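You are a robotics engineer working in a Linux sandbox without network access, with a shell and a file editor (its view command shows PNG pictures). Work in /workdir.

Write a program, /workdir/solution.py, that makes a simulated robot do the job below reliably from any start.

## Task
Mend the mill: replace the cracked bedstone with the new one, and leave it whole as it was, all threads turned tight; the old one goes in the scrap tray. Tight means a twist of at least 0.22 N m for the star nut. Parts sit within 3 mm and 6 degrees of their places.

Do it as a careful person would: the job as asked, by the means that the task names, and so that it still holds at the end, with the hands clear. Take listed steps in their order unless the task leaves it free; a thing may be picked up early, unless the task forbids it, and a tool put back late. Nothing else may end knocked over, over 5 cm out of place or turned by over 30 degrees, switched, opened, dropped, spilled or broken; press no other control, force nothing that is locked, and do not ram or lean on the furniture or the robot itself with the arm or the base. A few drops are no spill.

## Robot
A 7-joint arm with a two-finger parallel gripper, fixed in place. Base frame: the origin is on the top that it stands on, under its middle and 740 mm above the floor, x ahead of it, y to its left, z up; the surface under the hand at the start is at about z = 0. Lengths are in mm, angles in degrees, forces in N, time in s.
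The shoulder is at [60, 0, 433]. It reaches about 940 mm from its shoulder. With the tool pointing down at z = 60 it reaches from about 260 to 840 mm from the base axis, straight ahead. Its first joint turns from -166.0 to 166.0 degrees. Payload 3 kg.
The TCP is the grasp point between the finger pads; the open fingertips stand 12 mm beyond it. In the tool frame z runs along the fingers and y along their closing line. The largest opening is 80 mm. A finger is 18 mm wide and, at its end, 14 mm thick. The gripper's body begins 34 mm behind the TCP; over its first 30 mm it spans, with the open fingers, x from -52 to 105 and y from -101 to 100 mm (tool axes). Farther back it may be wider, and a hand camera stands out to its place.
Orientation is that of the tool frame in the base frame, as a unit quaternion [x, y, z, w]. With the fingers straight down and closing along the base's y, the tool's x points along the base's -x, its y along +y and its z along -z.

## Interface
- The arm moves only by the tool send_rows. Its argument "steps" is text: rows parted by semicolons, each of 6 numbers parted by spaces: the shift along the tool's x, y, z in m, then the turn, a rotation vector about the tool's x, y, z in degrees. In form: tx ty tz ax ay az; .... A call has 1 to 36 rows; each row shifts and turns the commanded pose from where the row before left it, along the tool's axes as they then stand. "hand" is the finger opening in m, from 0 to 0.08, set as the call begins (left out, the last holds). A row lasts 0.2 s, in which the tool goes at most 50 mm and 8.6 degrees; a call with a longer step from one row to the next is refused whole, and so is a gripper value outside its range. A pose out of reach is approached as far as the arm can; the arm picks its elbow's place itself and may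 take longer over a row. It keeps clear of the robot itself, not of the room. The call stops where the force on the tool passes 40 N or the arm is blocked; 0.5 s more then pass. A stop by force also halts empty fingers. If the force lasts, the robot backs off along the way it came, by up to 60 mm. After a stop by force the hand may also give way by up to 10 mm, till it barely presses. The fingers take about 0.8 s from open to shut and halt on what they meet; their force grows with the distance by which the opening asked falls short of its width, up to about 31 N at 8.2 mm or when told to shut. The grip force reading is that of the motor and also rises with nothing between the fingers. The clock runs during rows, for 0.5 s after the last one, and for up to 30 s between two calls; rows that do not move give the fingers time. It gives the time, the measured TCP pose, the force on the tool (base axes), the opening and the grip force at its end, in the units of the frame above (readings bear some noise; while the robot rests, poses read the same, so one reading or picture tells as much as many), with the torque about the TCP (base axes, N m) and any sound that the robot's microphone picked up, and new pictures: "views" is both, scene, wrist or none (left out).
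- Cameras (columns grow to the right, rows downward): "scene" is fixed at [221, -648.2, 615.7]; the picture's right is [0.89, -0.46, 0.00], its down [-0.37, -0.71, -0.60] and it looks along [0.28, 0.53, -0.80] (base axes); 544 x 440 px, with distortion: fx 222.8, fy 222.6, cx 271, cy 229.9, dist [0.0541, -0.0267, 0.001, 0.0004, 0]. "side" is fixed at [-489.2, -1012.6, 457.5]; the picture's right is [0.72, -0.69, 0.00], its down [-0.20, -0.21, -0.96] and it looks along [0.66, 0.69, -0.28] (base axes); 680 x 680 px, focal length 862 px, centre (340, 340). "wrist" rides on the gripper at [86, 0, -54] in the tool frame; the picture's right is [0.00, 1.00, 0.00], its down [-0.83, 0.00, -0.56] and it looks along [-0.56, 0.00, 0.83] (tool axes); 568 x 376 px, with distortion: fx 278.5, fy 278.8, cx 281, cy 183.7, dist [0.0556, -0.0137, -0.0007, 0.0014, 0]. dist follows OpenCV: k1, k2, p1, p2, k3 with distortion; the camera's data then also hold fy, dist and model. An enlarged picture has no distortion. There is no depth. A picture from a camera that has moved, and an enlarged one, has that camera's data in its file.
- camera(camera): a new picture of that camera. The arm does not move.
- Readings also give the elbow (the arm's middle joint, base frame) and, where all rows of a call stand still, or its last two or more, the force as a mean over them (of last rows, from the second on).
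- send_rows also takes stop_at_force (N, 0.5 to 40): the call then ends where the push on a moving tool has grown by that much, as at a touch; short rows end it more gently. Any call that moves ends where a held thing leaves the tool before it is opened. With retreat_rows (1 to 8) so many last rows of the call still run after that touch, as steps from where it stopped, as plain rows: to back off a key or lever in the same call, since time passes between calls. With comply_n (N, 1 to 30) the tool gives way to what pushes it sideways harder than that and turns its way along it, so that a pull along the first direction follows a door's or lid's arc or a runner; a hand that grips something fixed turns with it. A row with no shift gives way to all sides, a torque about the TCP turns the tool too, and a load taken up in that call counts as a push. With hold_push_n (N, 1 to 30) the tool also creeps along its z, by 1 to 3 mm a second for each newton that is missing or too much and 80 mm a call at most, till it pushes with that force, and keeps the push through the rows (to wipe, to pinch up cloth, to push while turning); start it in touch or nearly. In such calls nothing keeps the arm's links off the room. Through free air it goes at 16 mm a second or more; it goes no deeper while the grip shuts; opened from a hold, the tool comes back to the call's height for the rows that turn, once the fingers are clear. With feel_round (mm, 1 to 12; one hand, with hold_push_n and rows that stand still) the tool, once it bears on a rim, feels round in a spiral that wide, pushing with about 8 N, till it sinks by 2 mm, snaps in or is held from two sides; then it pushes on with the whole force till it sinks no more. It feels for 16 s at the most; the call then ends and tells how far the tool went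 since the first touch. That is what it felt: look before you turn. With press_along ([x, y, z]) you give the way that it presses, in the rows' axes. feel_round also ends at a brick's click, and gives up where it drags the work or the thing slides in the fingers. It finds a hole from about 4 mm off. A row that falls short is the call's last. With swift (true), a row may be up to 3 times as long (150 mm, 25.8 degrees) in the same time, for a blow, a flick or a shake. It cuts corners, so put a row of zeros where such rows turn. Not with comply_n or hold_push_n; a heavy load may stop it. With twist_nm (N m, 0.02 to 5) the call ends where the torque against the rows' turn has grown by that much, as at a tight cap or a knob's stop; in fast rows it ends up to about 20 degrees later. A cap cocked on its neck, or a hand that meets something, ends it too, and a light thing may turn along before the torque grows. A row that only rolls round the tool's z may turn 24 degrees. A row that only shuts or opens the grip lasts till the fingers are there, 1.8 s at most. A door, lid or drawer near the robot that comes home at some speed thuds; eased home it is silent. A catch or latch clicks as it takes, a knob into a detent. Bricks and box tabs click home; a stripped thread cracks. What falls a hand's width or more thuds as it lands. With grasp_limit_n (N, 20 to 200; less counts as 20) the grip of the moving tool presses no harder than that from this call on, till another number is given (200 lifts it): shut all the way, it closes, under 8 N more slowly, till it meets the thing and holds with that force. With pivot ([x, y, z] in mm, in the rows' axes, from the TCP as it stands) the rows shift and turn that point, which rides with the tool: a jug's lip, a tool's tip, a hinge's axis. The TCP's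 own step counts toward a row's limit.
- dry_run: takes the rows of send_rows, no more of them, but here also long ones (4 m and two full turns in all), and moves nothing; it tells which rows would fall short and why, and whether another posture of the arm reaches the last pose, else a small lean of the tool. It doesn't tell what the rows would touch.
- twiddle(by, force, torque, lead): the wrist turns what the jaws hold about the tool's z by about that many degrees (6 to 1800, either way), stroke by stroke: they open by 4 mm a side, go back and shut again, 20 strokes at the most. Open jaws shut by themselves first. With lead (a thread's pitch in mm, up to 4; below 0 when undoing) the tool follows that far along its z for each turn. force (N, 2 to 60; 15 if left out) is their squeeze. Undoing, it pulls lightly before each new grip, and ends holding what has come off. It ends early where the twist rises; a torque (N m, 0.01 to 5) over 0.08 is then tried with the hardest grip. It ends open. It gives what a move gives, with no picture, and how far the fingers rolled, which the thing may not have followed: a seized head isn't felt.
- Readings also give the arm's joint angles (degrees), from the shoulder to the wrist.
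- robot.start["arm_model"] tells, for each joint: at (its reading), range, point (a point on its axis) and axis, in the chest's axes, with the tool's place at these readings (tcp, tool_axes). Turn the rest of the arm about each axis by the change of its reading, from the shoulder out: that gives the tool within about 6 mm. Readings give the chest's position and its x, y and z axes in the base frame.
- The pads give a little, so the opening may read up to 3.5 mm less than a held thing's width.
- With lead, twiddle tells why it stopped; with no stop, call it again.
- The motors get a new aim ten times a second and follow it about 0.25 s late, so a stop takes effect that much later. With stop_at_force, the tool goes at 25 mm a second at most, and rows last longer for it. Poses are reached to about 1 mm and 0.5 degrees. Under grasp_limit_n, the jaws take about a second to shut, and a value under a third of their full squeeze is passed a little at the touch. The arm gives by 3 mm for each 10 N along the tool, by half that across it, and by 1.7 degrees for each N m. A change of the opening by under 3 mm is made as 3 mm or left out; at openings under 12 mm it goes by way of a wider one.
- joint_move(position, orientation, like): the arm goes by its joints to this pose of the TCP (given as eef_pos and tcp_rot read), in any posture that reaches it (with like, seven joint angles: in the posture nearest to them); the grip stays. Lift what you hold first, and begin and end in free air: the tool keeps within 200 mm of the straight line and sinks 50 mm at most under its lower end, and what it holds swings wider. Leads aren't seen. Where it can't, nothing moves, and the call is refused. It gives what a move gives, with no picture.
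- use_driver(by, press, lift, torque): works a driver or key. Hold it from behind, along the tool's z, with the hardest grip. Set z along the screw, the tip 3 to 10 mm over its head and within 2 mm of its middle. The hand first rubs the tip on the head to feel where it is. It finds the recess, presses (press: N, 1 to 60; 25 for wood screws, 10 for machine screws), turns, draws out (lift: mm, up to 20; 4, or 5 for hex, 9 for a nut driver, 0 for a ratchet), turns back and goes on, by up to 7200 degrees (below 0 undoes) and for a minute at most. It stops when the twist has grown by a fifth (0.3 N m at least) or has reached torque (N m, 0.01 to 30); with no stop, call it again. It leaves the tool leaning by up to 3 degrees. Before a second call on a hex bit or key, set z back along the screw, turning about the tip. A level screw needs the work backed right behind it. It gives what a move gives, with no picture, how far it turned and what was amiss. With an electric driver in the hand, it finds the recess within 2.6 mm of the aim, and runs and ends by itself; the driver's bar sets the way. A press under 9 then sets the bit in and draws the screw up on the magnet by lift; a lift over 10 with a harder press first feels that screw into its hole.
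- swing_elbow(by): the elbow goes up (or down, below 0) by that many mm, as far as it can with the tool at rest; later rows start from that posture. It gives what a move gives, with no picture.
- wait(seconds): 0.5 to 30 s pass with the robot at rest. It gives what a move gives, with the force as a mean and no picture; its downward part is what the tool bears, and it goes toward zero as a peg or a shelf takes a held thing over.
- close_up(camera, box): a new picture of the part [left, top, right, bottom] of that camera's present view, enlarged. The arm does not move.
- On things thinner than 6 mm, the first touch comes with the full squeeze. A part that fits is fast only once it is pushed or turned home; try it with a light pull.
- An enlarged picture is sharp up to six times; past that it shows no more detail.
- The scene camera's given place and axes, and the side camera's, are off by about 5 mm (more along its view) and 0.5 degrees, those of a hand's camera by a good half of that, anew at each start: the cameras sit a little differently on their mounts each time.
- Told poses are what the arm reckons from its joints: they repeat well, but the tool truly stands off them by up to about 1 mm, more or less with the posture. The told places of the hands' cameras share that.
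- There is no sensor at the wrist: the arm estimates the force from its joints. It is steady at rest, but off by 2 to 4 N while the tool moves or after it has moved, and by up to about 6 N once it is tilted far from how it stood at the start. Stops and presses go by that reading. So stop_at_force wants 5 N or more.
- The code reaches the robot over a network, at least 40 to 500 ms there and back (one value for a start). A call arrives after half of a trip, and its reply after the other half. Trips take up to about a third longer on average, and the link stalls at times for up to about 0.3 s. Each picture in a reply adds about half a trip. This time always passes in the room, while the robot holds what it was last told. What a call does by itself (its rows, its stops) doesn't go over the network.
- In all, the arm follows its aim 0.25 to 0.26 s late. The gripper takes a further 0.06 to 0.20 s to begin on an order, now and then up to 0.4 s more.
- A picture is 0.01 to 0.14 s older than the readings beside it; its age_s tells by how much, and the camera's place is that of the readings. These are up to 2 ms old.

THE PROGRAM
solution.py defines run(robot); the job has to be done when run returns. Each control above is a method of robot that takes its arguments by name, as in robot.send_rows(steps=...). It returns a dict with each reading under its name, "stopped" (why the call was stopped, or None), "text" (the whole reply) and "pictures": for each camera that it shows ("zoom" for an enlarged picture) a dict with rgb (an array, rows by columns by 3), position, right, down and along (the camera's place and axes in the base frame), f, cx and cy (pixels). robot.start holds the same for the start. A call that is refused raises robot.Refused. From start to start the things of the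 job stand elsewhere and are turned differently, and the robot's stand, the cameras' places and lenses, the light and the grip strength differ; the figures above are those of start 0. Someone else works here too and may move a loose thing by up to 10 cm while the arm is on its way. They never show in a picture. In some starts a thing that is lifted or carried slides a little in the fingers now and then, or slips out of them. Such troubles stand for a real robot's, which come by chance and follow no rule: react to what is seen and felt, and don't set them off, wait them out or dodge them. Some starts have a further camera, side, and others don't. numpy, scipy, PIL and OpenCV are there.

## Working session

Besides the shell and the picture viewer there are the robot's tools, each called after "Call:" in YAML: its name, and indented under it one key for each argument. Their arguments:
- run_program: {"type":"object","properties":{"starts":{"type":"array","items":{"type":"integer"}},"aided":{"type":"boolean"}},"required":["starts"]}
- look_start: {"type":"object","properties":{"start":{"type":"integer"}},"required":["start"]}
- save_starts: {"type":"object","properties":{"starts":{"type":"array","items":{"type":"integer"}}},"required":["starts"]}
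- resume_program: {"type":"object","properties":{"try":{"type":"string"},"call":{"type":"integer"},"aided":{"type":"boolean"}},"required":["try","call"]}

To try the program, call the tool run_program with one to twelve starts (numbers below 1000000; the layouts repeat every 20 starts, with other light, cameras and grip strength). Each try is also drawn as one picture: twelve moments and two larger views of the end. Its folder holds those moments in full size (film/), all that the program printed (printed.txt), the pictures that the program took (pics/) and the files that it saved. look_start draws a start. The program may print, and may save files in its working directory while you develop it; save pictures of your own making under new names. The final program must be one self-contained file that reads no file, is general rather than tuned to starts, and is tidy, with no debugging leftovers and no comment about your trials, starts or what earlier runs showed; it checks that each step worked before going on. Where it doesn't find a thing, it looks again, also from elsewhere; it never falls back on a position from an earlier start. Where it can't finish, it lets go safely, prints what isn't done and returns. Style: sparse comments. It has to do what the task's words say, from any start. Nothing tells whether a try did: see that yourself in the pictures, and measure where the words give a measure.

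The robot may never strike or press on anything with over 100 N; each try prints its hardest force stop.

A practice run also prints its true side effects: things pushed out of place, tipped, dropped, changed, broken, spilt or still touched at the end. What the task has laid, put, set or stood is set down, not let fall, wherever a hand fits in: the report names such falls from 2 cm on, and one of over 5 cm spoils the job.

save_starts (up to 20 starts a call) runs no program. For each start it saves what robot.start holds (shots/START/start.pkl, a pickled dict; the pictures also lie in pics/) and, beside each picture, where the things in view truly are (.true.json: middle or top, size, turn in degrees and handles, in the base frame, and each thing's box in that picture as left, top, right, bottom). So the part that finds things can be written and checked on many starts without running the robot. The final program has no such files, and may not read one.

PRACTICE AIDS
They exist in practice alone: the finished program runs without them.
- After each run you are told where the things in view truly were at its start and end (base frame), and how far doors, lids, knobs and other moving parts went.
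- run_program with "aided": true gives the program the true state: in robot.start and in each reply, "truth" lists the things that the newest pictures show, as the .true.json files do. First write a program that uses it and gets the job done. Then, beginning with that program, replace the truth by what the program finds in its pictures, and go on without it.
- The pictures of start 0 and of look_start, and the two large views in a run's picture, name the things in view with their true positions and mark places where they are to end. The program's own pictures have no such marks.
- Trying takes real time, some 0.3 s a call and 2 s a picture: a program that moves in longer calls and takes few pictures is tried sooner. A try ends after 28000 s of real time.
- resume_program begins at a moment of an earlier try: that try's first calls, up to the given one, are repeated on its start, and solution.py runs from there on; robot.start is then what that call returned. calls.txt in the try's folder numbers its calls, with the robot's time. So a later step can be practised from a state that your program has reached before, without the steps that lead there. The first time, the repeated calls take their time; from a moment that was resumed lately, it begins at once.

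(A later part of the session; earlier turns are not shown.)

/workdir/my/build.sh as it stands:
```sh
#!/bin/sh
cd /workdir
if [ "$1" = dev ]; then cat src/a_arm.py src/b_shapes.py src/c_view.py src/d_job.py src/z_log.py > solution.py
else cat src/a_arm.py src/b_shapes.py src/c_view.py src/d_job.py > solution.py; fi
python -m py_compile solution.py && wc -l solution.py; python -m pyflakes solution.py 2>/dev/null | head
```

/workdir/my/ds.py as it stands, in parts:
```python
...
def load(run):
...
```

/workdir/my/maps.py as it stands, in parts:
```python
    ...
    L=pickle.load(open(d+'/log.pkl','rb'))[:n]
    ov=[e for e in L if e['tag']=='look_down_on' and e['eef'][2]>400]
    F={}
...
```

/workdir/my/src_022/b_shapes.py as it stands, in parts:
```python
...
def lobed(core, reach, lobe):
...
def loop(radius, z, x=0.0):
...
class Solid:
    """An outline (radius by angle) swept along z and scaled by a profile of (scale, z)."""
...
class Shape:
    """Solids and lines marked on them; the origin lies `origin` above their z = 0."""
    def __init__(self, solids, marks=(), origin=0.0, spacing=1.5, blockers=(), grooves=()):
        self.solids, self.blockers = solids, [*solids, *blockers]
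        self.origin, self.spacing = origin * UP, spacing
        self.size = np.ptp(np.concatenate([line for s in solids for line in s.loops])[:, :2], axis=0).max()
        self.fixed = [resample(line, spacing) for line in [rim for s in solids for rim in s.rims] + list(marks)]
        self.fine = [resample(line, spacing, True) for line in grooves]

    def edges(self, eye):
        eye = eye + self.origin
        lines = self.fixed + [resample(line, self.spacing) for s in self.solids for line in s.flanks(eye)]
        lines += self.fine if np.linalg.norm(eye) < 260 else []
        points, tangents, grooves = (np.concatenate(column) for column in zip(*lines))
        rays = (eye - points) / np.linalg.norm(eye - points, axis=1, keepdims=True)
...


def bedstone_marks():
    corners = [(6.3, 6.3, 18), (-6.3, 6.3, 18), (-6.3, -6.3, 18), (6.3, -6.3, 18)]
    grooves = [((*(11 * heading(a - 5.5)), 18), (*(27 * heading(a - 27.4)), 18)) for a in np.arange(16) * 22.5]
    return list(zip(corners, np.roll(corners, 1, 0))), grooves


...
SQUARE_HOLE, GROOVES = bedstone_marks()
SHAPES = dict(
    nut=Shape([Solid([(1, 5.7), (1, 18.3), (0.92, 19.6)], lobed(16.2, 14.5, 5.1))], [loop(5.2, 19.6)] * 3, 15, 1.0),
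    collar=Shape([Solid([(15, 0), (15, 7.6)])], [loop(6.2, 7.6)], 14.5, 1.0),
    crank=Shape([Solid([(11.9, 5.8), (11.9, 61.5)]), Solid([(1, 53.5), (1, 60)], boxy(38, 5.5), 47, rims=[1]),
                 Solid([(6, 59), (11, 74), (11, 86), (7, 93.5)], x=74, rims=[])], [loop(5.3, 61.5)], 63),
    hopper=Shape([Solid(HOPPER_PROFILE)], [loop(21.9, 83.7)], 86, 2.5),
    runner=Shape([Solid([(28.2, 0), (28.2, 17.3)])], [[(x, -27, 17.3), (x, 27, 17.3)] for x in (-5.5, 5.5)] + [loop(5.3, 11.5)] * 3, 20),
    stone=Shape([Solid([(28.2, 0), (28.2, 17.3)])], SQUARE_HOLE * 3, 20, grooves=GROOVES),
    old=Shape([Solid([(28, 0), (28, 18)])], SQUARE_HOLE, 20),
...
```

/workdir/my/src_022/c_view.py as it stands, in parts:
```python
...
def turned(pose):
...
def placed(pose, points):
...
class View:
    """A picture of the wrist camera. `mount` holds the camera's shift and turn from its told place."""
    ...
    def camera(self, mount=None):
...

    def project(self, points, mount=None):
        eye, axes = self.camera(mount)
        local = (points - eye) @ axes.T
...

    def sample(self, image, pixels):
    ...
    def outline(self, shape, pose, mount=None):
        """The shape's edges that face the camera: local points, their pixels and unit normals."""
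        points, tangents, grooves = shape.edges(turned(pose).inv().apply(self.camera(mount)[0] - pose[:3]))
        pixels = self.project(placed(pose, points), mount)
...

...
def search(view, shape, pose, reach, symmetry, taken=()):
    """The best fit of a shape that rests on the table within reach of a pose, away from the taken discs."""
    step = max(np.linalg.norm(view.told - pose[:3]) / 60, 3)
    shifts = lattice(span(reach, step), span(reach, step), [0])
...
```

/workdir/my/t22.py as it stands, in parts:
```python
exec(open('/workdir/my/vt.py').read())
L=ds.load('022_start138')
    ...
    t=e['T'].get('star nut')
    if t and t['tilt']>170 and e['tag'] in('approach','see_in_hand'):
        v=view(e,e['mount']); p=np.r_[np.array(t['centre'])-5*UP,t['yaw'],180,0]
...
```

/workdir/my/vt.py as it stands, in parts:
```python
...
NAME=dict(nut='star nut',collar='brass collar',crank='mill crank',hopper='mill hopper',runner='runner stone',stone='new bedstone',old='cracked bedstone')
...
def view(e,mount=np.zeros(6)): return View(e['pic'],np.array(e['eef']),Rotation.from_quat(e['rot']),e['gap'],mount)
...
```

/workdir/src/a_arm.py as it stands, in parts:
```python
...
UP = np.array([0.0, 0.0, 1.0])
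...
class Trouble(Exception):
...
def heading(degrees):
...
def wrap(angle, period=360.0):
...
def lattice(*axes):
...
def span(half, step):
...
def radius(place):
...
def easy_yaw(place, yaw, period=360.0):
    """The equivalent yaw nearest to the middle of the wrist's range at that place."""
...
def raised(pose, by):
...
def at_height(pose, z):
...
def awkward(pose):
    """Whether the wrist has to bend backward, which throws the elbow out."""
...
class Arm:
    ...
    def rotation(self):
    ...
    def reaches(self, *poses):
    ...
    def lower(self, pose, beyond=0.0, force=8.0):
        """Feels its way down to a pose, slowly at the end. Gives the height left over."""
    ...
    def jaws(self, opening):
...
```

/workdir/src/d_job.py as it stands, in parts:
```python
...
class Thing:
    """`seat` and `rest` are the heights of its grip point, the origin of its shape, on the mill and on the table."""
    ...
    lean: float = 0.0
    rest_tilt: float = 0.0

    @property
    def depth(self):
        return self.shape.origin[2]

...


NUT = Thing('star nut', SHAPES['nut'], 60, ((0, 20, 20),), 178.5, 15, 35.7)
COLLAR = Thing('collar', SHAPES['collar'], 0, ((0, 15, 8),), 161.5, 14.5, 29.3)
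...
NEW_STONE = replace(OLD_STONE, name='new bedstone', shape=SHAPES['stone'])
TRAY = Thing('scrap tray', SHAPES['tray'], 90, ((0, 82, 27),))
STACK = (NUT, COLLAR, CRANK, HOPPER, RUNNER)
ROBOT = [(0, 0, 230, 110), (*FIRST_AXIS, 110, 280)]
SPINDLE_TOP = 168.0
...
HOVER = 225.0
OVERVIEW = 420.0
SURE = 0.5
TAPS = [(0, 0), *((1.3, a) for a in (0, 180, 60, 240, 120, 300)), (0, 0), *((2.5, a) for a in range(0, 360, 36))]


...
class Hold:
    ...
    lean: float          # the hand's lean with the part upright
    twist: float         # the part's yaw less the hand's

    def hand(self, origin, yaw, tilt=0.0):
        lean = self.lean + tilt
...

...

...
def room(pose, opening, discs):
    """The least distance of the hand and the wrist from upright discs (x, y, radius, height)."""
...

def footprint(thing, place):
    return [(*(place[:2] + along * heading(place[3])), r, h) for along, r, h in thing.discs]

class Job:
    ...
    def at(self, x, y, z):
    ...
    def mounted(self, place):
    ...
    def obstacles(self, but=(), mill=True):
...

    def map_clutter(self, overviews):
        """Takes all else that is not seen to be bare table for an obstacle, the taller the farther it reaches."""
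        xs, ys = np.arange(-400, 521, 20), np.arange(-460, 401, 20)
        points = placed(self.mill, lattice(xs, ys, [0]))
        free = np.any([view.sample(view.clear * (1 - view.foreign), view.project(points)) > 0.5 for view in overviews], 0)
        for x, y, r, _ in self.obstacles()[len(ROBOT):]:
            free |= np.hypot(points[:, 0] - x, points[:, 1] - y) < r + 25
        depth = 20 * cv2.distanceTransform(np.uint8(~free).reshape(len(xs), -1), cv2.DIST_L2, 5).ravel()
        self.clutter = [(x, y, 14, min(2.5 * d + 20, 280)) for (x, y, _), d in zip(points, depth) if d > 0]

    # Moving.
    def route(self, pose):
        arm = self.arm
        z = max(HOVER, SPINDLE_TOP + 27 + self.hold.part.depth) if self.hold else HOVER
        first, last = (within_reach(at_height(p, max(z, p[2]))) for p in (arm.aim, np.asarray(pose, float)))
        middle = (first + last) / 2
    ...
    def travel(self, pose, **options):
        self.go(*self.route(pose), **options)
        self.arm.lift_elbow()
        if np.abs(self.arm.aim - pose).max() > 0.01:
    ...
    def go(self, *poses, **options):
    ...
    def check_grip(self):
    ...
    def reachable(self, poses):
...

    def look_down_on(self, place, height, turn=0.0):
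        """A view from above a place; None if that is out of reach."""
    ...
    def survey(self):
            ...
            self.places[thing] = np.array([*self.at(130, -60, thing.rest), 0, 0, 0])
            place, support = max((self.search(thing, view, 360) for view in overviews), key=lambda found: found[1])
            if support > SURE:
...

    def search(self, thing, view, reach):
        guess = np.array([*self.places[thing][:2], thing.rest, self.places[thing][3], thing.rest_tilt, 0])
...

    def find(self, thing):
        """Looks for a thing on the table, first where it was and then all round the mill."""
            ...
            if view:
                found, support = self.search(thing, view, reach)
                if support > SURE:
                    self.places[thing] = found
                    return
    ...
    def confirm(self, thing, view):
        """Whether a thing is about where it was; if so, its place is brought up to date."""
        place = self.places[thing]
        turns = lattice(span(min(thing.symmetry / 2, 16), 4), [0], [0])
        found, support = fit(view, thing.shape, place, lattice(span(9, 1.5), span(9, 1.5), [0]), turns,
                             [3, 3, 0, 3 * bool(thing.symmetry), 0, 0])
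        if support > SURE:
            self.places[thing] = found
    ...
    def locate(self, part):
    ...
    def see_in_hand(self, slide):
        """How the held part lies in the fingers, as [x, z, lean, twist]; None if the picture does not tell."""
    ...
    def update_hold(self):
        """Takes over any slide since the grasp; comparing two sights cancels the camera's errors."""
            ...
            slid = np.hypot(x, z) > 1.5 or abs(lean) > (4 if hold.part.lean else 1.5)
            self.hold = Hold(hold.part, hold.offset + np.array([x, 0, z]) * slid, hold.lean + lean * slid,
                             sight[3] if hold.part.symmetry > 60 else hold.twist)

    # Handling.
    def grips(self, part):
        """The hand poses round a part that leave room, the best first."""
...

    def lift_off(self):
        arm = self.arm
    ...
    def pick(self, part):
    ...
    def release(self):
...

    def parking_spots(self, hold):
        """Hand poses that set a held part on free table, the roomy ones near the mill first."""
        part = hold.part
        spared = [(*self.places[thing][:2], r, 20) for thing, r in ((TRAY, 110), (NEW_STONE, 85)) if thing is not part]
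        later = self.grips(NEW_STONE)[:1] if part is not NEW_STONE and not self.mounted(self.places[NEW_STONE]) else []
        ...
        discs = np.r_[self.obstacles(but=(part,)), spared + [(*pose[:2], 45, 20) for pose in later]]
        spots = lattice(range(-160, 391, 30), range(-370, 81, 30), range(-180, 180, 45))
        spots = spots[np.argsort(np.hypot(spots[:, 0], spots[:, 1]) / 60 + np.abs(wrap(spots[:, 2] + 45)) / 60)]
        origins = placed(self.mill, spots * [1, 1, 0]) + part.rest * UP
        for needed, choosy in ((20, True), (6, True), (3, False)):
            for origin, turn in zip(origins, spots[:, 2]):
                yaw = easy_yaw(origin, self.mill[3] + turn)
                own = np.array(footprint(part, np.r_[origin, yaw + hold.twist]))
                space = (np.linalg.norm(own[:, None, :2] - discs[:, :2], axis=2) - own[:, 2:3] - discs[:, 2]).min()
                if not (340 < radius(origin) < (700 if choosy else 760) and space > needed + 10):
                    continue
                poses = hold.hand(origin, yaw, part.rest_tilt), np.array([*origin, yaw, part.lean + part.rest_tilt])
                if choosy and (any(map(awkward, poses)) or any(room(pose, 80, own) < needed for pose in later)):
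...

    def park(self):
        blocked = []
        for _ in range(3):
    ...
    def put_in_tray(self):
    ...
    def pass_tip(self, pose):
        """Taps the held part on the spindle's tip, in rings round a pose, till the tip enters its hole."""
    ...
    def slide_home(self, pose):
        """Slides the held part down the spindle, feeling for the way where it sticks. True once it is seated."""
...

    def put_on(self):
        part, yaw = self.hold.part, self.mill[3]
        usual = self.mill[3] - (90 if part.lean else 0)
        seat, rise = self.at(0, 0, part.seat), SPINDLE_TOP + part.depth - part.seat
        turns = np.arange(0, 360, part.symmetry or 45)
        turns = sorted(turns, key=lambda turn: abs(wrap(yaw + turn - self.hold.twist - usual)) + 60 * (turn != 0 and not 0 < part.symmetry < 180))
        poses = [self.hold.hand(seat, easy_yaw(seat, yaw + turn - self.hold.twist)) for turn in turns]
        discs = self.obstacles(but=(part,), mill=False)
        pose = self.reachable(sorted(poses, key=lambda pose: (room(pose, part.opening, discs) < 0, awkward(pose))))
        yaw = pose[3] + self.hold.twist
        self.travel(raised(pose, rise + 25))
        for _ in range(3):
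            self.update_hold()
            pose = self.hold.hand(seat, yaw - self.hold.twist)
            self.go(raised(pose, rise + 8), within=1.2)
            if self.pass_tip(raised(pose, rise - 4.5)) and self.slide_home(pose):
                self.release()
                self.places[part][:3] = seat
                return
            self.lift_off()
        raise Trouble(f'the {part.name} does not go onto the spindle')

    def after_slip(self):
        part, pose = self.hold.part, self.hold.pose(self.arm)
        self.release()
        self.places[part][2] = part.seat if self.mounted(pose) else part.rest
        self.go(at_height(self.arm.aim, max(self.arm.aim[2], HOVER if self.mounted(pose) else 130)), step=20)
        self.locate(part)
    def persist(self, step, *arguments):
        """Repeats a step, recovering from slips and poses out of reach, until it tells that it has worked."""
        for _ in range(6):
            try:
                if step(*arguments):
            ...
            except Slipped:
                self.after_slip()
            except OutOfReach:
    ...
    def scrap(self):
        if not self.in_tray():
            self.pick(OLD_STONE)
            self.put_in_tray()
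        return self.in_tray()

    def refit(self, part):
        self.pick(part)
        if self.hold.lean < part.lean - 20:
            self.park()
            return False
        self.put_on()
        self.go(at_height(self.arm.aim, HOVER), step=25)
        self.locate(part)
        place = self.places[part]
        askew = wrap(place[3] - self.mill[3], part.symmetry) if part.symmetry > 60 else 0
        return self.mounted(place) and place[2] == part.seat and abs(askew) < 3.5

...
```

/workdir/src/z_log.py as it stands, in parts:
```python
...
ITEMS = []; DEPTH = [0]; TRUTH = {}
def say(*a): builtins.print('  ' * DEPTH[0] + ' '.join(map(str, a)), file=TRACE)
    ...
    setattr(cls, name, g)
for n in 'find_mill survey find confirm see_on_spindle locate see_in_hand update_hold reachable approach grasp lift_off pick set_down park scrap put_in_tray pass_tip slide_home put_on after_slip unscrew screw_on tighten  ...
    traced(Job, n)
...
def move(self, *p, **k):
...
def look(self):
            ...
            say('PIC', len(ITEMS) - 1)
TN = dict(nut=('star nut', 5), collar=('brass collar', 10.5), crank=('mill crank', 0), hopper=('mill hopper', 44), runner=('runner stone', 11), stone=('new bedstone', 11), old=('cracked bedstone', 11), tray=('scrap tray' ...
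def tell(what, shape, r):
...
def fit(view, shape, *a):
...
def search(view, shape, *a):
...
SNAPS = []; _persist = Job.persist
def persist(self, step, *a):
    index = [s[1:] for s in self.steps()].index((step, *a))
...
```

View /workdir/my/t.png

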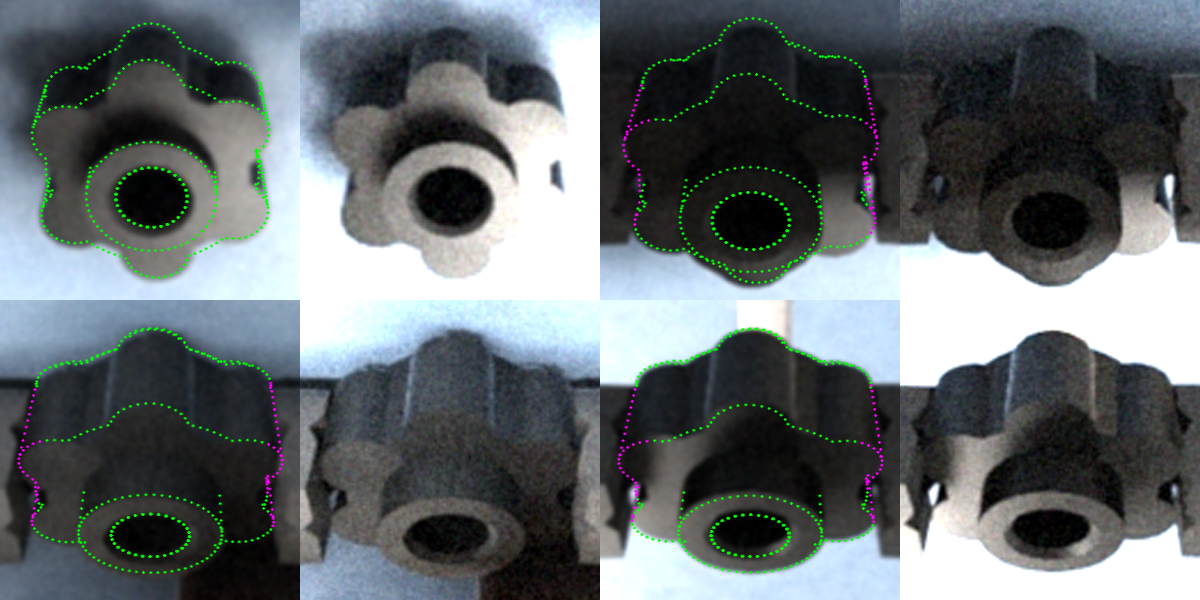

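```bash
cd /workdir && python - <<'E'
p='src/b_shapes.py'; s=open(p).read()
s=s.replace("""    nut=Shape([Solid([(1, 5.7), (1, 18.3), (0.92, 19.6)], lobed(16.2, 14.5, 5.1))], [loop(5.2, 19.6)] * 3, 15, 1.0),""",
"""    nut=Shape([Solid([(1, 5.7), (1, 18.3), (0.92, 19.6)], lobed(16.2, 14.5, 5.1)), Solid([(10, 0), (10, 5.7)], rims=[0])],
              [loop(5.2, 19.6), loop(5.2, 0)] * 3, 15, 1.0),""")
s=s.replace("[loop(5.3, 11.5)] * 3, 20)","[loop(5.3, 11.5), loop(5.3, 0)] * 3, 20)")
s=s.replace("SQUARE_HOLE * 3, 20, grooves=GROOVES)","SQUARE_HOLE * 3, 20, grooves=GROOVES)")
s=s.replace("""    corners = [(6.3, 6.3, 18), (-6.3, 6.3, 18), (-6.3, -6.3, 18), (6.3, -6.3, 18)]
""","""    corners = [(6.3, 6.3), (-6.3, 6.3), (-6.3, -6.3), (6.3, -6.3)]
    sides = [((*a, z), (*b, z)) for a, b in zip(corners, np.roll(corners, 1, 0)) for z in (0, 18)]
""").replace("    return list(zip(corners, np.roll(corners, 1, 0))), grooves","    return sides, grooves")
open(p,'w').write(s)
E
cat > my/t23.py <<'E'
exec(open('/workdir/my/vt.py').read())
import glob,collections
def evidence(v,shape,pose,floor):
    points,pix,normals,_=v.outline(shape,pose)
    double=np.stack([normals[:,0]**2-normals[:,1]**2,2*normals[:,0]*normals[:,1]],1)
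    g=(v.sample(v.grain,pix)*double).sum(1); c=v.sample(v.clear,pix)
    return np.array([g.sum()-f*c.sum() for f in floor])
H=dict(nut=(15,19.6,60),stone=(20,18,90),runner=(20,17.3,180))
R=collections.defaultdict(list)
for d in sorted(glob.glob('/workdir/runs/02[236]_*')):
    run=d.split('/')[-1]; L=ds.load(run)
    for i,e in enumerate(L):
        items=[(k,p) for k,p,s in e['fits'] if k in H and p[2]<22 and s>0.43 and e['tag']!='see_in_hand']
        if run.startswith('026') and e['tag'] in('views','look_down_on'):
            items=[('stone',np.array([391,-155,20,-21,0,0.]))]*(i<7)
        for k,p in items:
            v=view(e,e['mount']); o,h,sym=H[k]; out=[]
            t=e['T'].get(NAME[k]); tilt=t['tilt'] if t else -1
            if t and np.hypot(*(p[:2]-t['centre'][:2]))>8: continue
            for z,ti in((o,0),(h-o,180)):
                q,s=fit(v,SHAPES[k],np.array([*p[:2],z,p[3],ti,0]),lattice(span(6,1.5),span(6,1.5),[0]),lattice(span(8,4),[0],[0]),[3,3,0,3,0,0])
                out.append((s,evidence(v,SHAPES[k],q,(0.2,0.3))))
            R[k,tilt>90,int(e['eef'][2]>100)+int(e['eef'][2]>200)+int(e['eef'][2]>300)].append([out[0][0],out[1][0],*(out[0][1]-out[1][1])])
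for k in sorted(R):
    a=np.array(R[k]); print(k,len(a),'min',a.min(0).round(2),'med',np.median(a,0).round(2),'max',a.max(0).round(2))
E
time python my/t23.py
```

```text
('nut', False, 0) 16 min [   0.4     0.37 -119.75 -122.25] med [  0.72   0.41 134.48 131.93] max [  0.77   0.71 168.07 165.77]
('nut', False, 1) 15 min [  0.71   0.46 100.5   96.6 ] med [  0.74   0.49 120.83 117.13] max [  0.76   0.52 131.02 127.22]
('nut', False, 2) 4 min [  0.48   0.54 -15.93 -20.03] med [0.65 0.64 7.13 4.18] max [ 0.71  0.69 50.11 46.21]
('nut', True, 0) 1 min [  0.56   0.69 -39.53 -43.14] med [  0.56   0.69 -39.53 -43.14] max [  0.56   0.69 -39.53 -43.14]
('nut', True, 2) 3 min [  0.44   0.48  -7.17 -11.47] med [ 0.51  0.51  1.96 -2.24] max [0.52 0.54 9.78 5.58]
('runner', False, 0) 16 min [ 0.77  0.71 11.33 10.73] med [ 0.86  0.78 15.95 15.35] max [ 0.91  0.84 23.72 23.12]
('runner', False, 1) 14 min [0.71 0.7  0.94 0.34] med [0.77 0.76 8.14 7.24] max [ 0.87  0.83 18.28 17.68]
('runner', False, 2) 2 min [0.79 0.8  1.23 0.63] med [0.81 0.81 1.77 1.17] max [0.82 0.82 2.31 1.71]
('stone', False, 0) 18 min [  0.86   0.8  109.75  92.15] med [  0.9   0.9 124.9 107.3] max [  0.94   0.93 136.88 119.18]
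('stone', False, 1) 1 min [  0.87   0.85 125.7  108.  ] med [  0.87   0.85 125.7  108.  ] max [  0.87   0.85 125.7  108.  ]
('stone', False, 2) 67 min [ 0.    0.   -0.42 -2.88] med [0. 0. 0. 0.] max [0.88 0.88 0.26 0.25]
('stone', True, 0) 2 min [  0.5    0.85 -43.59 -61.19] med [  0.51   0.9  -40.4  -58.  ] max [  0.52   0.95 -37.21 -54.81]
('stone', True, 2) 2 min [ 0.89  0.88 -0.69 -0.59] med [ 0.89  0.89 -0.14 -0.09] max [0.89 0.89 0.41 0.41]
('stone', True, 3) 1 min [ 0.85  0.85 -0.41 -0.31] med [ 0.85  0.85 -0.41 -0.31] max [ 0.85  0.85 -0.41 -0.31]
real	0m24.679s
user	0m24.428s
sys	0m0.308s
```

```bash
cd /workdir && python - <<'E'
def sub(s,a,b,n=1):
    assert s.count(a)>=1,a
    return s.replace(a,b)
def between(s,a,b,new):
    i=s.index(a); j=s.index(b,i); return s[:i]+new+s[j:]
p='src/b_shapes.py'; s=open(p).read()
s=sub(s,"""        self.size = np.ptp(np.concatenate([line for s in solids for line in s.loops])[:, :2], axis=0).max()
""","""        self.hull = np.concatenate([line for s in solids for line in s.loops]) - self.origin
        self.size = np.ptp(self.hull[:, :2], axis=0).max()
""")
s=sub(s,"def edges(self, eye):","def edges(self, eye, focal):")
s=sub(s,"if np.linalg.norm(eye) < 260 else","if np.linalg.norm(eye) < 0.93 * focal else")
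open(p,'w').write(s)

p='src/c_view.py'; s=open(p).read()
s=sub(s,"self.camera(mount)[0] - pose[:3]))","self.camera(mount)[0] - pose[:3]), self.focal[0])")
s=sub(s,"step = max(np.linalg.norm(view.told - pose[:3]) / 60, 3)","step = max(4.6 / view.scale(pose), 3)")
s=sub(s,"    def project(self, points","""    def scale(self, place):
        return self.focal[0] / np.linalg.norm(self.told - place[:3])

    def project(self, points""")
open(p,'w').write(s)

p='src/d_job.py'; s=open(p).read()
s=sub(s,"""    rest_tilt: float = 0.0

""","""    rest_tilt: float = 0.0
    tumbled: tuple = ()      # how else it may lie after a fall: (height, tilt, twist)
    side_grip: float = 0.0   # how far along its axis it is taken when it lies on its side

""")
s=between(s,"NUT = Thing(","TRAY = Thing(","""NUT = Thing('star nut', SHAPES['nut'], 60, ((0, 20, 20),), 178.5, 15, 35.7, tumbled=((4.6, 180, 0), (17.7, 90, 30)), side_grip=4)
COLLAR = Thing('collar', SHAPES['collar'], 0, ((0, 15, 8),), 161.5, 14.5, 29.3)
CRANK = Thing('crank', SHAPES['crank'], 360, ((-25, 18, 30), (0, 20, 65), (35, 16, 50), (75, 18, 40)), 148, 54.3, 22.4,
              rest_tilt=35, tumbled=((11.7, 90, 90), (11.7, 90, -90)), side_grip=-27)
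HOPPER = Thing('hopper', SHAPES['hopper'], 0, ((0, 40, 84),), 136, 86, 53.6, tumbled=((40, 90, 0),))
# The spindle is too long for an upright hand to reach the stones.
RUNNER = Thing('runner stone', SHAPES['runner'], 180, ((0, 28, 18),), 92.5, 20, 55.5, lean=45, tumbled=((-2.7, 180, 0), (28, 90, 0)))
NEW_STONE = replace(RUNNER, name='new bedstone', shape=SHAPES['stone'], symmetry=90, seat=74.5)
OLD_STONE = replace(NEW_STONE, name='cracked bedstone', shape=SHAPES['old'], tumbled=((28, 90, 0),))
""")
s=sub(s,"SURE = 0.5\n","SURE = 0.5\nLEAN_UP, LEAN_DOWN = 50.0, -35.0   # as far as the hand can lean close to the table\n")
s=sub(s,"""def footprint(thing, place):
""","""def on_side(place):
    return 45 < place[4] < 135


def footprint(thing, place):
    if on_side(place):
        points = turned(place).apply(thing.shape.hull)
        return [(*place[:2], np.linalg.norm(points[:, :2], axis=1).max(), place[2] + points[:, 2].max())]
""")
s=between(s,"    def map_clutter(","    # Moving.",'''    def map_clutter(self, overviews):
        """Takes all else that is not seen to be bare table for an obstacle, the taller the farther it reaches.
        What lies before the table's front edge gets a height below zero."""
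        xs, ys = np.arange(-400, 521, 20), np.arange(-460, 401, 20)
        points = placed(self.mill, lattice(xs, ys, [0]))
        free = np.any([view.sample(view.clear * (1 - view.foreign), view.project(points)) > 0.5 for view in overviews], 0)
        for x, y, r, _ in self.obstacles()[len(ROBOT):]:
            free |= np.hypot(points[:, 0] - x, points[:, 1] - y) < r + 25
        free = free.reshape(len(xs), -1)
        drop = (np.cumsum(free, 1) == 0) & free.any(1, keepdims=True) & (ys < -100)
        depth = 20 * cv2.distanceTransform(np.uint8(~free & ~drop), cv2.DIST_L2, 5)
        heights = np.where(drop, -50, np.minimum(2.5 * depth + 20, 280))
        self.clutter = [(x, y, 14, height) for (x, y, _), height in zip(points[~free.ravel()], heights[~free])]

''')
s=sub(s,"""        self.go(*self.route(pose), **options)
""","""        self.go(*self.route(pose), step=25 if self.hold else 40, **options)
""")
s=sub(s,'''    def look_down_on(self''','''    def look_closely(self, view, place, size):
        """An enlarged view of what the last view shows round a place."""
        arm, frame = self.arm, np.array(view.clear.shape[::-1])
        half = frame / 2 * min(view.scale(place) * max(size, 70) / 170, 0.9)
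        middle = np.clip(view.project(place[:3] * [1, 1, 0.5]), half, frame - half)
        reply = self.robot.close_up(camera='wrist', box=[int(edge) for edge in (*(middle - half), *(middle + half))])
        return View(reply['pictures']['zoom'], arm.position, arm.rotation, arm.gap, self.mount)

    def look_down_on(self''')
s=sub(s,"max((self.search(thing, view, 360) for view in overviews)","max((self.search(thing, view, self.places[thing], 360) for view in overviews)")
s=between(s,"    def search(self, thing","    def find(self",'''    def search(self, thing, view, near, reach, tumbled=()):
        """The best fit on the table. A thing counts as upright unless another way to lie fits clearly better."""
        taken = self.obstacles(but=(thing, TRAY) if thing is OLD_STONE else (thing,))
        fits = []
        for height, tilt, twist in ((thing.rest, thing.rest_tilt, 0), *tumbled):
            guess = np.array([*near[:2], height, near[3], tilt, twist])
            symmetry = 360 if on_side(guess) else thing.symmetry
            found, support = search(view, thing.shape, guess, reach, symmetry, taken)
            found[3] = near[3] + wrap(found[3] - near[3], symmetry or 360)
            fits.append((found, support))
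        return max(fits, key=lambda found: found[1] - 0.07 * (found[0][4] > 45))

''')
s=sub(s,"""                found, support = self.search(thing, view, reach)
                if support > SURE:
""","""                found, support = self.search(thing, view, self.places[thing], reach, thing.tumbled)
                if support > 0.38 and thing.tumbled:
                    size = thing.shape.size
                    found, support = self.search(thing, self.look_closely(view, found, size), found, size / 2, thing.tumbled)
                if support > SURE:
""")
s=sub(s,"""        turns = lattice(span(min(thing.symmetry / 2, 16), 4), [0], [0])
        found, support = fit(view, thing.shape, place, lattice(span(9, 1.5), span(9, 1.5), [0]), turns,
                             [3, 3, 0, 3 * bool(thing.symmetry), 0, 0])
""","""        turns = bool(thing.symmetry) or on_side(place)
        found, support = fit(view, thing.shape, place, lattice(span(9, 1.5), span(9, 1.5), [0]), lattice(span(16 * turns, 4), [0], [0]),
                             [3, 3, 0, 3 * turns, 0, 0])
""")
s=between(s,"    def grips(self, part):","    def lift_off(self):",'''    def all_grips(self, part):
        """The hand poses round a part. One that has tumbled is taken so that the hand can tip it up."""
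        place = self.places[part]
        yaws = place[3] + np.arange(0, 360, part.symmetry) if part in (NUT, CRANK) else self.mill[3] + np.arange(0, 360, 15)
        if on_side(place):
            x, y, z = placed(place, part.side_grip * UP)
            grips = [(x, y, max(z, 19), place[3], LEAN_UP - 5 * (part is CRANK)), (x, y, max(z, 21), place[3] + 180, LEAN_DOWN)]
        elif place[4] == 180:
            grips = [(*(place[:2] + 4 * heading(yaw)), 18, yaw, LEAN_UP) for yaw in yaws]
        else:
            leans = [part.lean] if self.mounted(place) or part in (HOPPER, CRANK) else [part.lean, 0 if part.lean else 12]
            grips = [(*place[:3], yaw, lean + place[4]) for lean in leans for yaw in yaws]
        return [np.array([x, y, z, easy_yaw(place, yaw), lean]) for x, y, z, yaw, lean in grips]

    def grips(self, part):
        """The grips that leave room, the best first."""
        place, options = self.places[part], []
        discs = self.obstacles(but=(part,), mill=not self.mounted(place))
        usual = self.mill[3] - (90 if part.lean else 0)
        for pose in self.all_grips(part):
            on_mill = wrap(pose[3] + self.mill[3] - place[3] - usual, part.symmetry if 0 < part.symmetry < 180 else 360)
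            space = room(pose, part.opening, discs)
            cost = abs(on_mill) / 15 + abs(wrap(pose[3] - usual)) / 45 - min(space, 12)
            if space > -6:
                options.append((-min(space, 3), awkward(pose), abs(pose[4] - part.lean) > 5, cost, pose))
        return [option[4] for option in sorted(options, key=lambda option: option[:4])]

    def approach(self, part):
        """Brings the open fingers round a part. False if it is not where it was."""
        arm = self.arm
        pose = self.reachable(self.grips(part))
        if self.mounted(self.places[part]):
            self.travel(at_height(pose, HOVER), hand=part.opening / 1000)
            self.go(raised(pose, 30), within=1.5)
        else:
            self.travel(raised(pose, 90), hand=part.opening / 1000, within=1.5)
            if not arm.move(raised(pose, 35), stop_at_force=8) or not self.confirm(part, self.look()):
                return False
            turn, pose = min(((wrap(grip[3] - pose[3]), grip) for grip in self.all_grips(part) if grip[4] == pose[4]), key=lambda g: abs(g[0]))
            pose[3] = arm.aim[3] + turn
            self.go(raised(pose, 30))
        return arm.lower(pose) < 3.5

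    def grasp(self, part):
        arm, place = self.arm, self.places[part]
        offset = arm.rotation.inv().apply(place[:3] - arm.position) * [1, 0, 1]
        tilt, twist = place[4], place[3] + place[5] - arm.aim[3]
        if on_side(place) and arm.aim[4] < 0:
            tilt = -tilt
        self.hold = Hold(part, offset, arm.aim[4] - tilt, 0.0 if part is NUT else twist, place[4] > 45)
        arm.jaws(0)
        self.check_grip()
        expected = np.array([*offset[::2], self.hold.lean, self.hold.twist])
        sight = None if self.mounted(place) else self.see_in_hand(3)
        trusted = sight is not None and np.all(np.abs(sight - expected)[:3] < 4)
        self.first_sight = self.hold, sight if trusted else expected

''')
s=sub(s,"""    twist: float         # the part's yaw less the hand's
""","""    twist: float         # the part's yaw less the hand's
    tumbled: bool = False
""")
s=sub(s,"""            self.hold = Hold(hold.part, hold.offset + np.array([x, 0, z]) * slid, hold.lean + lean * slid,
                             sight[3] if hold.part.symmetry > 60 else hold.twist)
""","""            self.hold = replace(hold, offset=hold.offset + np.array([x, 0, z]) * slid, lean=hold.lean + lean * slid,
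                                twist=sight[3] if hold.part.symmetry > 60 else hold.twist)
""")
s=sub(s,"    def parking_spots(self, hold):","    def parking_spots(self, hold, next_lean=None):")
s=sub(s,"""the roomy ones near the mill first.\"\"\"
        part = hold.part
""","""the roomy ones near the mill and far from the edge first.\"\"\"
        part = hold.part
        next_lean = part.lean + part.rest_tilt if next_lean is None else next_lean
""")
s=between(s,"        spots = lattice(range(-160","        for needed, choosy",'''        spots = lattice(range(-160, 391, 30), range(-340, 111, 30), range(-180, 180, 45))
        origins = placed(self.mill, spots * [1, 1, 0]) + part.rest * UP
        to_edge = np.linalg.norm(origins[:, None, :2] - discs[discs[:, 3] < 0, :2], axis=2).min(1, initial=220)
        order = np.argsort(np.hypot(spots[:, 0], spots[:, 1]) / 60 + np.abs(wrap(spots[:, 2] + 45)) / 60 - to_edge / 20)
''')
s=sub(s,"for origin, turn in zip(origins, spots[:, 2]):","for origin, turn, margin in zip(origins[order], spots[order, 2], to_edge[order]):")
s=sub(s,"and space > needed + 10):","and space > needed + 10 and margin > 60 + 5 * needed):")
s=sub(s,"np.array([*origin, yaw, part.lean + part.rest_tilt])","np.array([*origin, yaw, next_lean])")
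s=sub(s,"""    def park(self):
""",'''    def stand_up(self):
        """Tips a tumbled part upright by quarter turns of the hand, setting it down after each."""
        arm, part = self.arm, self.hold.part
        flipped = arm.aim[4] - self.hold.lean > 135
        first, last = (LEAN_UP, LEAN_DOWN) if arm.aim[4] > 0 else (LEAN_DOWN, LEAN_UP)
        pose = self.reachable(self.parking_spots(Hold(part, np.zeros(3), last, 0.0), first))
        self.travel(raised(pose, 70))
        if flipped:
            arm.lower(self.hold.hand(at_height(pose, part.shape.size / 2), pose[3], last - self.hold.lean), beyond=12, force=6)
            self.check_grip()
            edge = self.hold.pose(arm)
            regrip = np.array([*placed(edge, part.side_grip * UP), pose[3], first])
            self.hold = None
            arm.jaws(part.width + 9)
            self.go(raised((arm.aim + regrip) / 2, 3), regrip)
            self.hold = Hold(part, np.zeros(3), first - edge[4], 0.0, True)
            arm.jaws(0)
            self.go(raised(regrip, 30))
            self.go(raised(pose, 30))
        arm.lower(raised(pose, part.side_grip), beyond=12, force=6)
        self.recover()

    def park(self):
''')
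s=between(s,"    def after_slip(self):","    def persist(",'''    def recover(self):
        """Opens the hand and looks where the part has got to."""
        part, pose = self.hold.part, self.hold.pose(self.arm)
        self.release()
        self.places[part][2] = part.seat if self.mounted(pose) else part.rest
        self.go(at_height(self.arm.aim, max(self.arm.aim[2], HOVER if self.mounted(pose) else 130)), step=20)
        self.locate(part)

''')
s=sub(s,"self.after_slip()","self.recover()")
s=sub(s,"        for _ in range(6):\n            try:","        for _ in range(9):\n            try:")
s=sub(s,"""            self.pick(OLD_STONE)
            self.put_in_tray()
""","""            self.pick(OLD_STONE)
            self.stand_up() if self.hold.tumbled else self.put_in_tray()
""")
s=sub(s,"""        if self.hold.lean < part.lean - 20:
            self.park()
            return False
        self.put_on()
        self.go(at_height(self.arm.aim, HOVER), step=25)
        self.locate(part)
""","""        tumbled = self.hold.tumbled
        if tumbled and part is not CRANK:
            self.stand_up()
            return False
        if part.lean and self.hold.lean < part.lean - 20:
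            self.park()
            return False
        self.put_on()
        self.go(at_height(self.arm.aim, HOVER), step=25)
        self.locate(part)
""")
s=sub(s,"place[2] == part.seat and abs(askew) < 3.5","place[2] == part.seat and abs(askew) < 3.5 and not tumbled")
s=between(s,"    def put_on(self):","    def recover(",'''    def put_on(self):
        arm, part, yaw = self.arm, self.hold.part, self.mill[3]
        usual = self.mill[3] - (90 if part.lean else 0)
        seat, rise = self.at(0, 0, part.seat), SPINDLE_TOP + part.depth - part.seat
        turns = np.arange(0, 360, 180 if self.hold.tumbled else part.symmetry or 45)
        turns = sorted(turns, key=lambda turn: abs(wrap(yaw + turn - self.hold.twist - usual)) + 60 * (turn != 0 and not 0 < part.symmetry < 180))
        poses = [self.hold.hand(seat, easy_yaw(seat, yaw + turn - self.hold.twist)) for turn in turns]
        discs = self.obstacles(but=(part,), mill=False)
        pose = self.reachable(sorted(poses, key=lambda pose: (room(pose, part.opening, discs) < 0, awkward(pose))))
        yaw = pose[3] + self.hold.twist
        self.travel(raised(pose, rise + 25))
        for _ in range(3):
            self.update_hold()
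            pose = self.hold.hand(seat, yaw - self.hold.twist)
            self.go(raised(pose, rise + 8), within=1.2)
            # Fingers low on the crank's sleeve stop at the hopper's rim, and must back out from under its arm.
            short = 30 * self.hold.tumbled
            if self.pass_tip(raised(pose, rise - 4.5)) and self.slide_home(raised(pose, short)):
                self.release()
                self.places[part][:3] = seat
                if short:
                    self.go(arm.aim - [*(40 * arm.rotation.apply(UP)), 0, 0], step=4)
                return
            self.lift_off()
        raise Trouble(f'the {part.name} does not go onto the spindle')

''')
open(p,'w').write(s)
p='src/z_log.py'; s=open(p).read()
s=s.replace("put_on after_slip","put_on stand_up recover")
s=s.replace("TN = dict(","""_closely = Job.look_closely
class Spy:
    def __init__(self, robot): self.robot = robot
    def __getattr__(self, n): return getattr(self.robot, n)
    def close_up(self, **k):
        self.last = self.robot.close_up(**k); return self.last
def closely(self, *a):
    robot = self.robot; self.robot = spy = Spy(robot)
    try: return _closely(self, *a)
    finally:
        self.robot = robot; p = dict(spy.last['pictures']['zoom']); p['rgb'] = cv2.imencode('.png', np.asarray(p['rgb']))[1]
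        ITEMS.append({**ITEMS[-1], 'tag': 'zoom', 'pic': p, 'fits': []}); say('PIC', len(ITEMS) - 1, 'zoom')
Job.look_closely = closely
TN = dict(""")
open(p,'w').write(s)
E
my/build.sh; python my/t21.py
```

```text
1235 solution.pyTraceback (most recent call last):
  File "/workdir/my/t21.py", line 17, in <module>
    s=next(j.parking_spots(j.hold),None)
  File "v", line 959, in parking_spots
  File "v", line 968, in parking_spots
  File "v", line 600, in footprint
  File "v", line 596, in on_side
IndexError: index 4 is out of bounds for axis 0 with size 4
```

View /workdir/my/t.png

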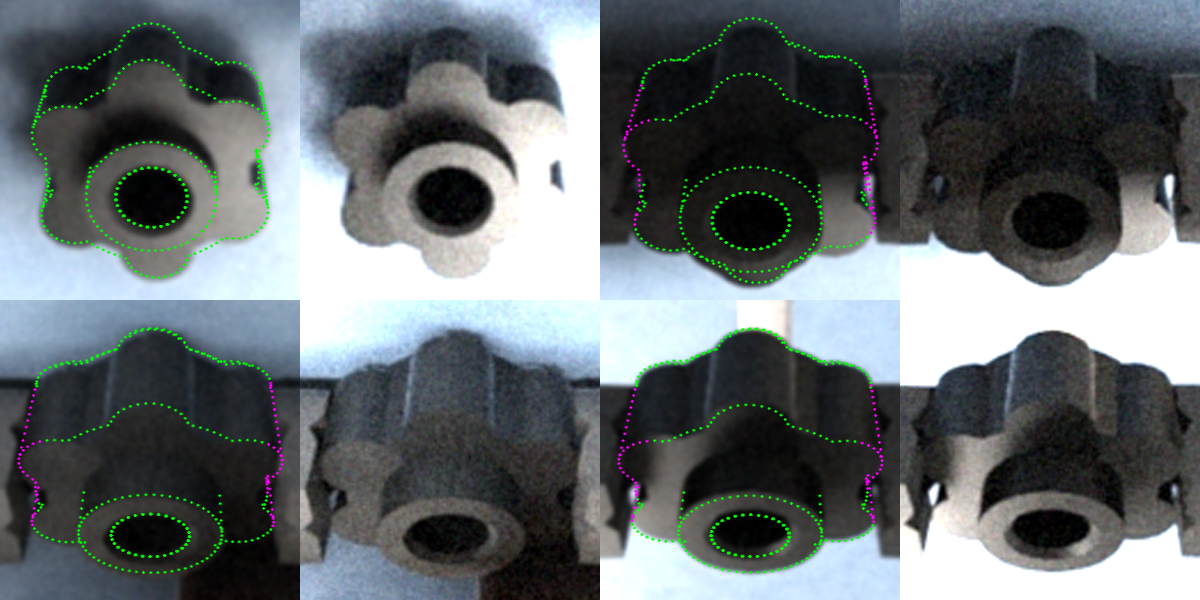

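```bash
cd /workdir && sed -i 's/np.r_\[origin, yaw + hold.twist\]))/np.r_[origin, yaw + hold.twist, 0]))/' src/d_job.py && my/build.sh; python my/t21.py
```

```text
1235 solution.py
0 362/-45 700/-90 456/-45 401/-45 617/-45 stone -90 45.0 False 4.0s
1 693/-90 494/-45 387/-45 616/-45 400/-45 stone -90 45.0 False 3.7s
2 487/-135 669/-45 558/-45 373/-45 364/-45 stone -90 45.0 False 3.4s
3 549/0 604/-45 693/0 424/45 439/-45 stone 0 45.0 False 2.3s
4 375/-45 693/-45 423/-90 349/-45 548/0 stone -60 45.0 False 2.3s
5 398/-45 608/0 348/-45 651/-45 507/-45 stone -90 45.0 False 2.9s
6 366/0 512/0 496/-45 390/-45 452/-45 stone -60 45.0 False 5.5s
7 375/-45 576/-45 664/-45 349/-45 476/-45 stone -30 45.0 False 2.3s
8 552/0 343/0 410/0 344/-45 431/-45 stone -90 45.0 False 3.2s
9 483/-90 689/-45 578/0 512/-45 381/-45 stone -120 45.0 False 2.4s
10 521/-90 671/-45 388/-45 639/-45 400/-45 stone -90 45.0 False 2.4s
11 492/-90 550/-45 670/-45 612/-45 378/-45 stone -45 45.0 False 1.8s
12 648/0 690/-45 484/-45 596/-90 350/-135 stone -15 45.0 False 4.9s
13 696/0 687/-135 679/0 363/-45 627/-45 stone -105 45.0 False 4.1s
14 678/-45 677/0 680/-90 530/-45 358/-135 stone 60 45.0 False 3.6s
15 650/-45 589/-90 398/-45 549/-45 530/0 stone -75 45.0 False 5.9s
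16 381/0 421/-90 348/0 393/-45 682/-45 stone -75 45.0 False 6.3s
17 509/-90 567/-45 687/-45 627/-45 396/-45 stone -60 0.0 False 3.1s
18 464/-45 553/-45 642/-45 592/-45 341/-45 stone -15 45.0 False 3.0s
19 472/-45 562/-45 374/90 654/-45 351/-45 stone 0 45.0 False 3.1s
```

View /workdir/my/t.png

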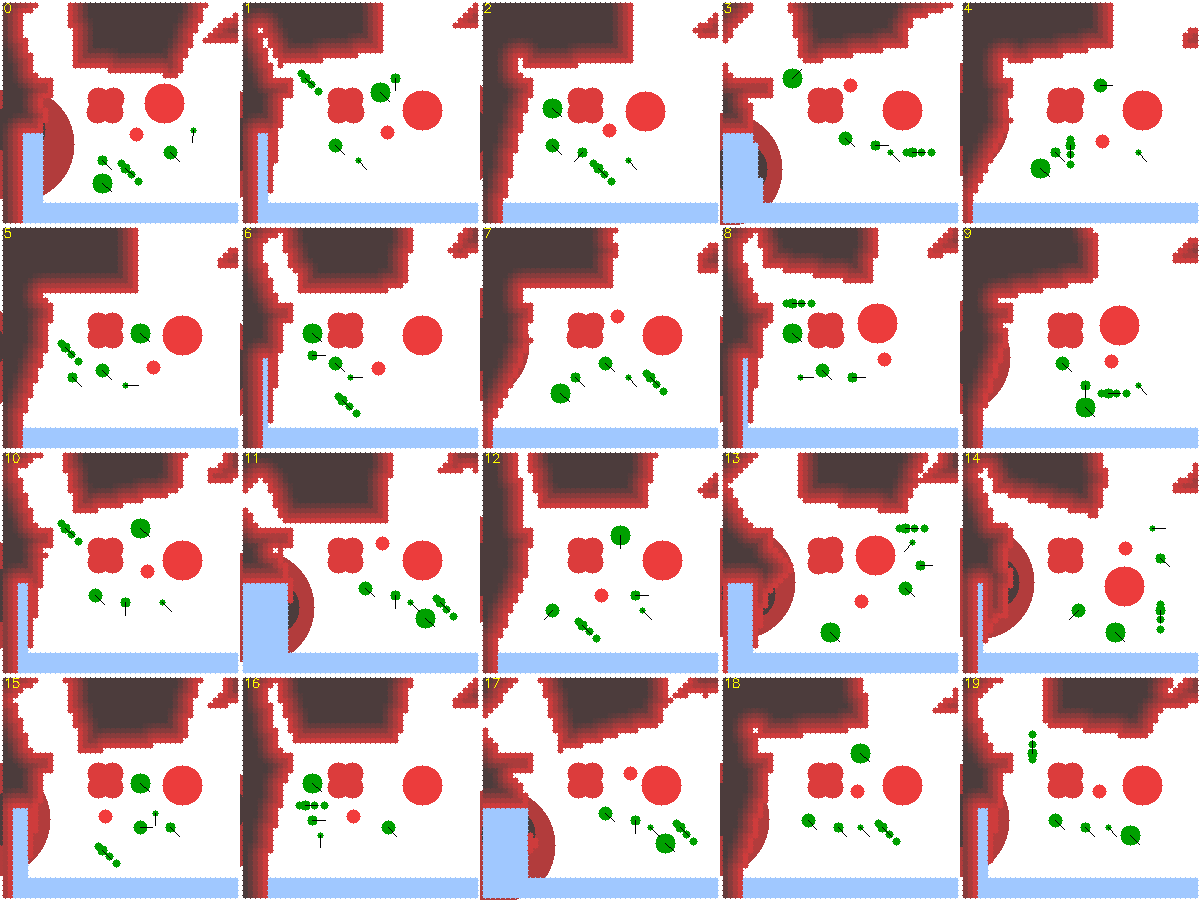

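```bash
cd /workdir && python - <<'E'
def sub(s,a,b):
    assert s.count(a)==1,a
    return s.replace(a,b)
def between(s,a,b,new):
    i=s.index(a); j=s.index(b,i); return s[:i]+new+s[j:]
p='src/d_job.py'; s=open(p).read()
s=sub(s,"drop = (np.cumsum(free, 1) == 0) & free.any(1, keepdims=True) & (ys < -100)","drop = (np.cumsum(free, 1) == 0) & (ys < ys[free.any(0)].min() + 40)")
s=between(s,"    def parking_spots(","    def stand_up(",'''    def needed_later(self, part):
        """The hand poses to which a parked part has to leave room."""
        poses = [np.array([*self.at(0, 0, NEW_STONE.seat), self.mill[3] - 90, NEW_STONE.lean])]
        if part is not NEW_STONE and not self.mounted(self.places[NEW_STONE]):
            poses += self.grips(NEW_STONE)[:1]
        if part is not RUNNER and self.mounted(self.places[RUNNER]) and self.mounted(self.places[OLD_STONE]):
            poses += islice(self.parking_spots(Hold(RUNNER, np.zeros(3), RUNNER.lean, 0.0)), 1)
        return poses

    def parking_spots(self, hold, next_lean=None):
        """Hand poses that set a held part on free table: near the mill, far from the edge and not beyond the tray."""
        part, later = hold.part, self.needed_later(hold.part)
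        next_lean = part.lean + part.rest_tilt if next_lean is None else next_lean
        spared = [(*self.places[TRAY][:2], 110, 20), *((*pose[:2], 50, 20) for pose in later)]
        discs = np.r_[self.obstacles(but=(part,)), spared]
        spots = lattice(range(-160, 391, 30), range(-340, 51, 30), range(-180, 180, 45))
        origins = placed(self.mill, spots * [1, 1, 0]) + part.rest * UP
        to_edge = np.linalg.norm(origins[:, None, :2] - discs[discs[:, 3] < 0, :2], axis=2).min(1, initial=220)
        ways = np.linspace(self.mill[:2], origins[:, :2], 12)
        over_tray = np.linalg.norm(ways - self.places[TRAY][:2], axis=2).min(0) < 110
        order = np.argsort(np.hypot(spots[:, 0], spots[:, 1]) / 60 + np.abs(wrap(spots[:, 2] + 45)) / 60 - to_edge / 20 + 5 * over_tray)
        for needed, choosy in ((20, True), (6, True), (3, False)):
            for origin, turn, margin in zip(origins[order], spots[order, 2], to_edge[order]):
                if margin < 60 + 3 * needed or not 340 < radius(origin) < (700 if choosy else 760):
                    continue
                yaw = easy_yaw(origin, self.mill[3] + turn)
                own = np.array(footprint(part, np.r_[origin, yaw + hold.twist, 0]))
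                space = (np.linalg.norm(own[:, None, :2] - discs[:, :2], axis=2) - own[:, 2:3] - discs[:, 2]).min()
                if space < needed + 10:
                    continue
                poses = hold.hand(origin, yaw, part.rest_tilt), np.array([*origin, yaw, next_lean])
                if choosy and (any(map(awkward, poses)) or any(room(pose, 80, own) < needed for pose in later)):
                    continue
                if all(room(pose, part.opening, discs) > needed for pose in poses):
                    yield poses[0]

''')
open(p,'w').write(s)
E
my/build.sh; python my/t21.py | cut -c1-90
```

```text
1245 solution.py
0 613/-45 558/0 681/-90 608/-45 382/-90 stone -105 45.0 False 1.6s
1 551/-90 671/-45 681/-45 373/-45 430/-45 stone -90 45.0 False 2.3s
2 665/-45 546/-90 595/-45 372/-45 435/0 stone -90 45.0 False 2.7s
3 549/0 604/-45 693/0 571/-45 439/-45 stone 0 45.0 False 1.9s
4 693/-45 470/-45 541/90 343/-45 564/-90 stone -60 45.0 False 2.1s
5 398/-45 608/-45 461/-45 651/-45 507/-45 stone -90 45.0 False 2.7s
6 366/0 545/0 380/-90 648/-45 451/-45 stone -60 45.0 False 2.9s
7 375/-45 576/-45 664/-45 441/-45 476/-45 stone -30 45.0 False 1.6s
8 552/-45 614/-45 346/-90 374/-45 431/-45 stone -90 45.0 False 2.0s
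9 682/-45 483/-45 586/-45 695/-45 384/-45 stone -120 45.0 False 1.6s
10 551/-45 641/-45 361/-45 622/-45 430/-45 stone -90 45.0 False 2.1s
11 492/0 550/-45 670/-45 525/-45 378/-45 stone -45 45.0 False 1.7s
12 624/-45 678/-135 697/-90 582/-45 355/-45 stone -105 45.0 False 3.1s
13 341/-45 494/-45 696/-45 357/-45 598/-45 stone -90 45.0 False 1.9s
14 678/-45 660/-45 680/-90 530/-45 358/-135 stone 60 45.0 False 1.9s
15 589/0 650/-45 507/-45 660/-45 502/0 stone -75 45.0 False 1.9s
16 682/-45 480/0 669/-45 413/-45 381/-45 stone -75 45.0 False 3.8s
17 509/0 567/-45 687/-45 540/-45 396/-45 stone -60 0.0 False 2.0s
18 523/-45 609/-90 676/-90 601/-45 400/-45 stone -15 45.0 False 1.5s
19 502/-45 591/-90 681/0 598/-45 381/-45 stone 0 45.0 False 1.5s
```

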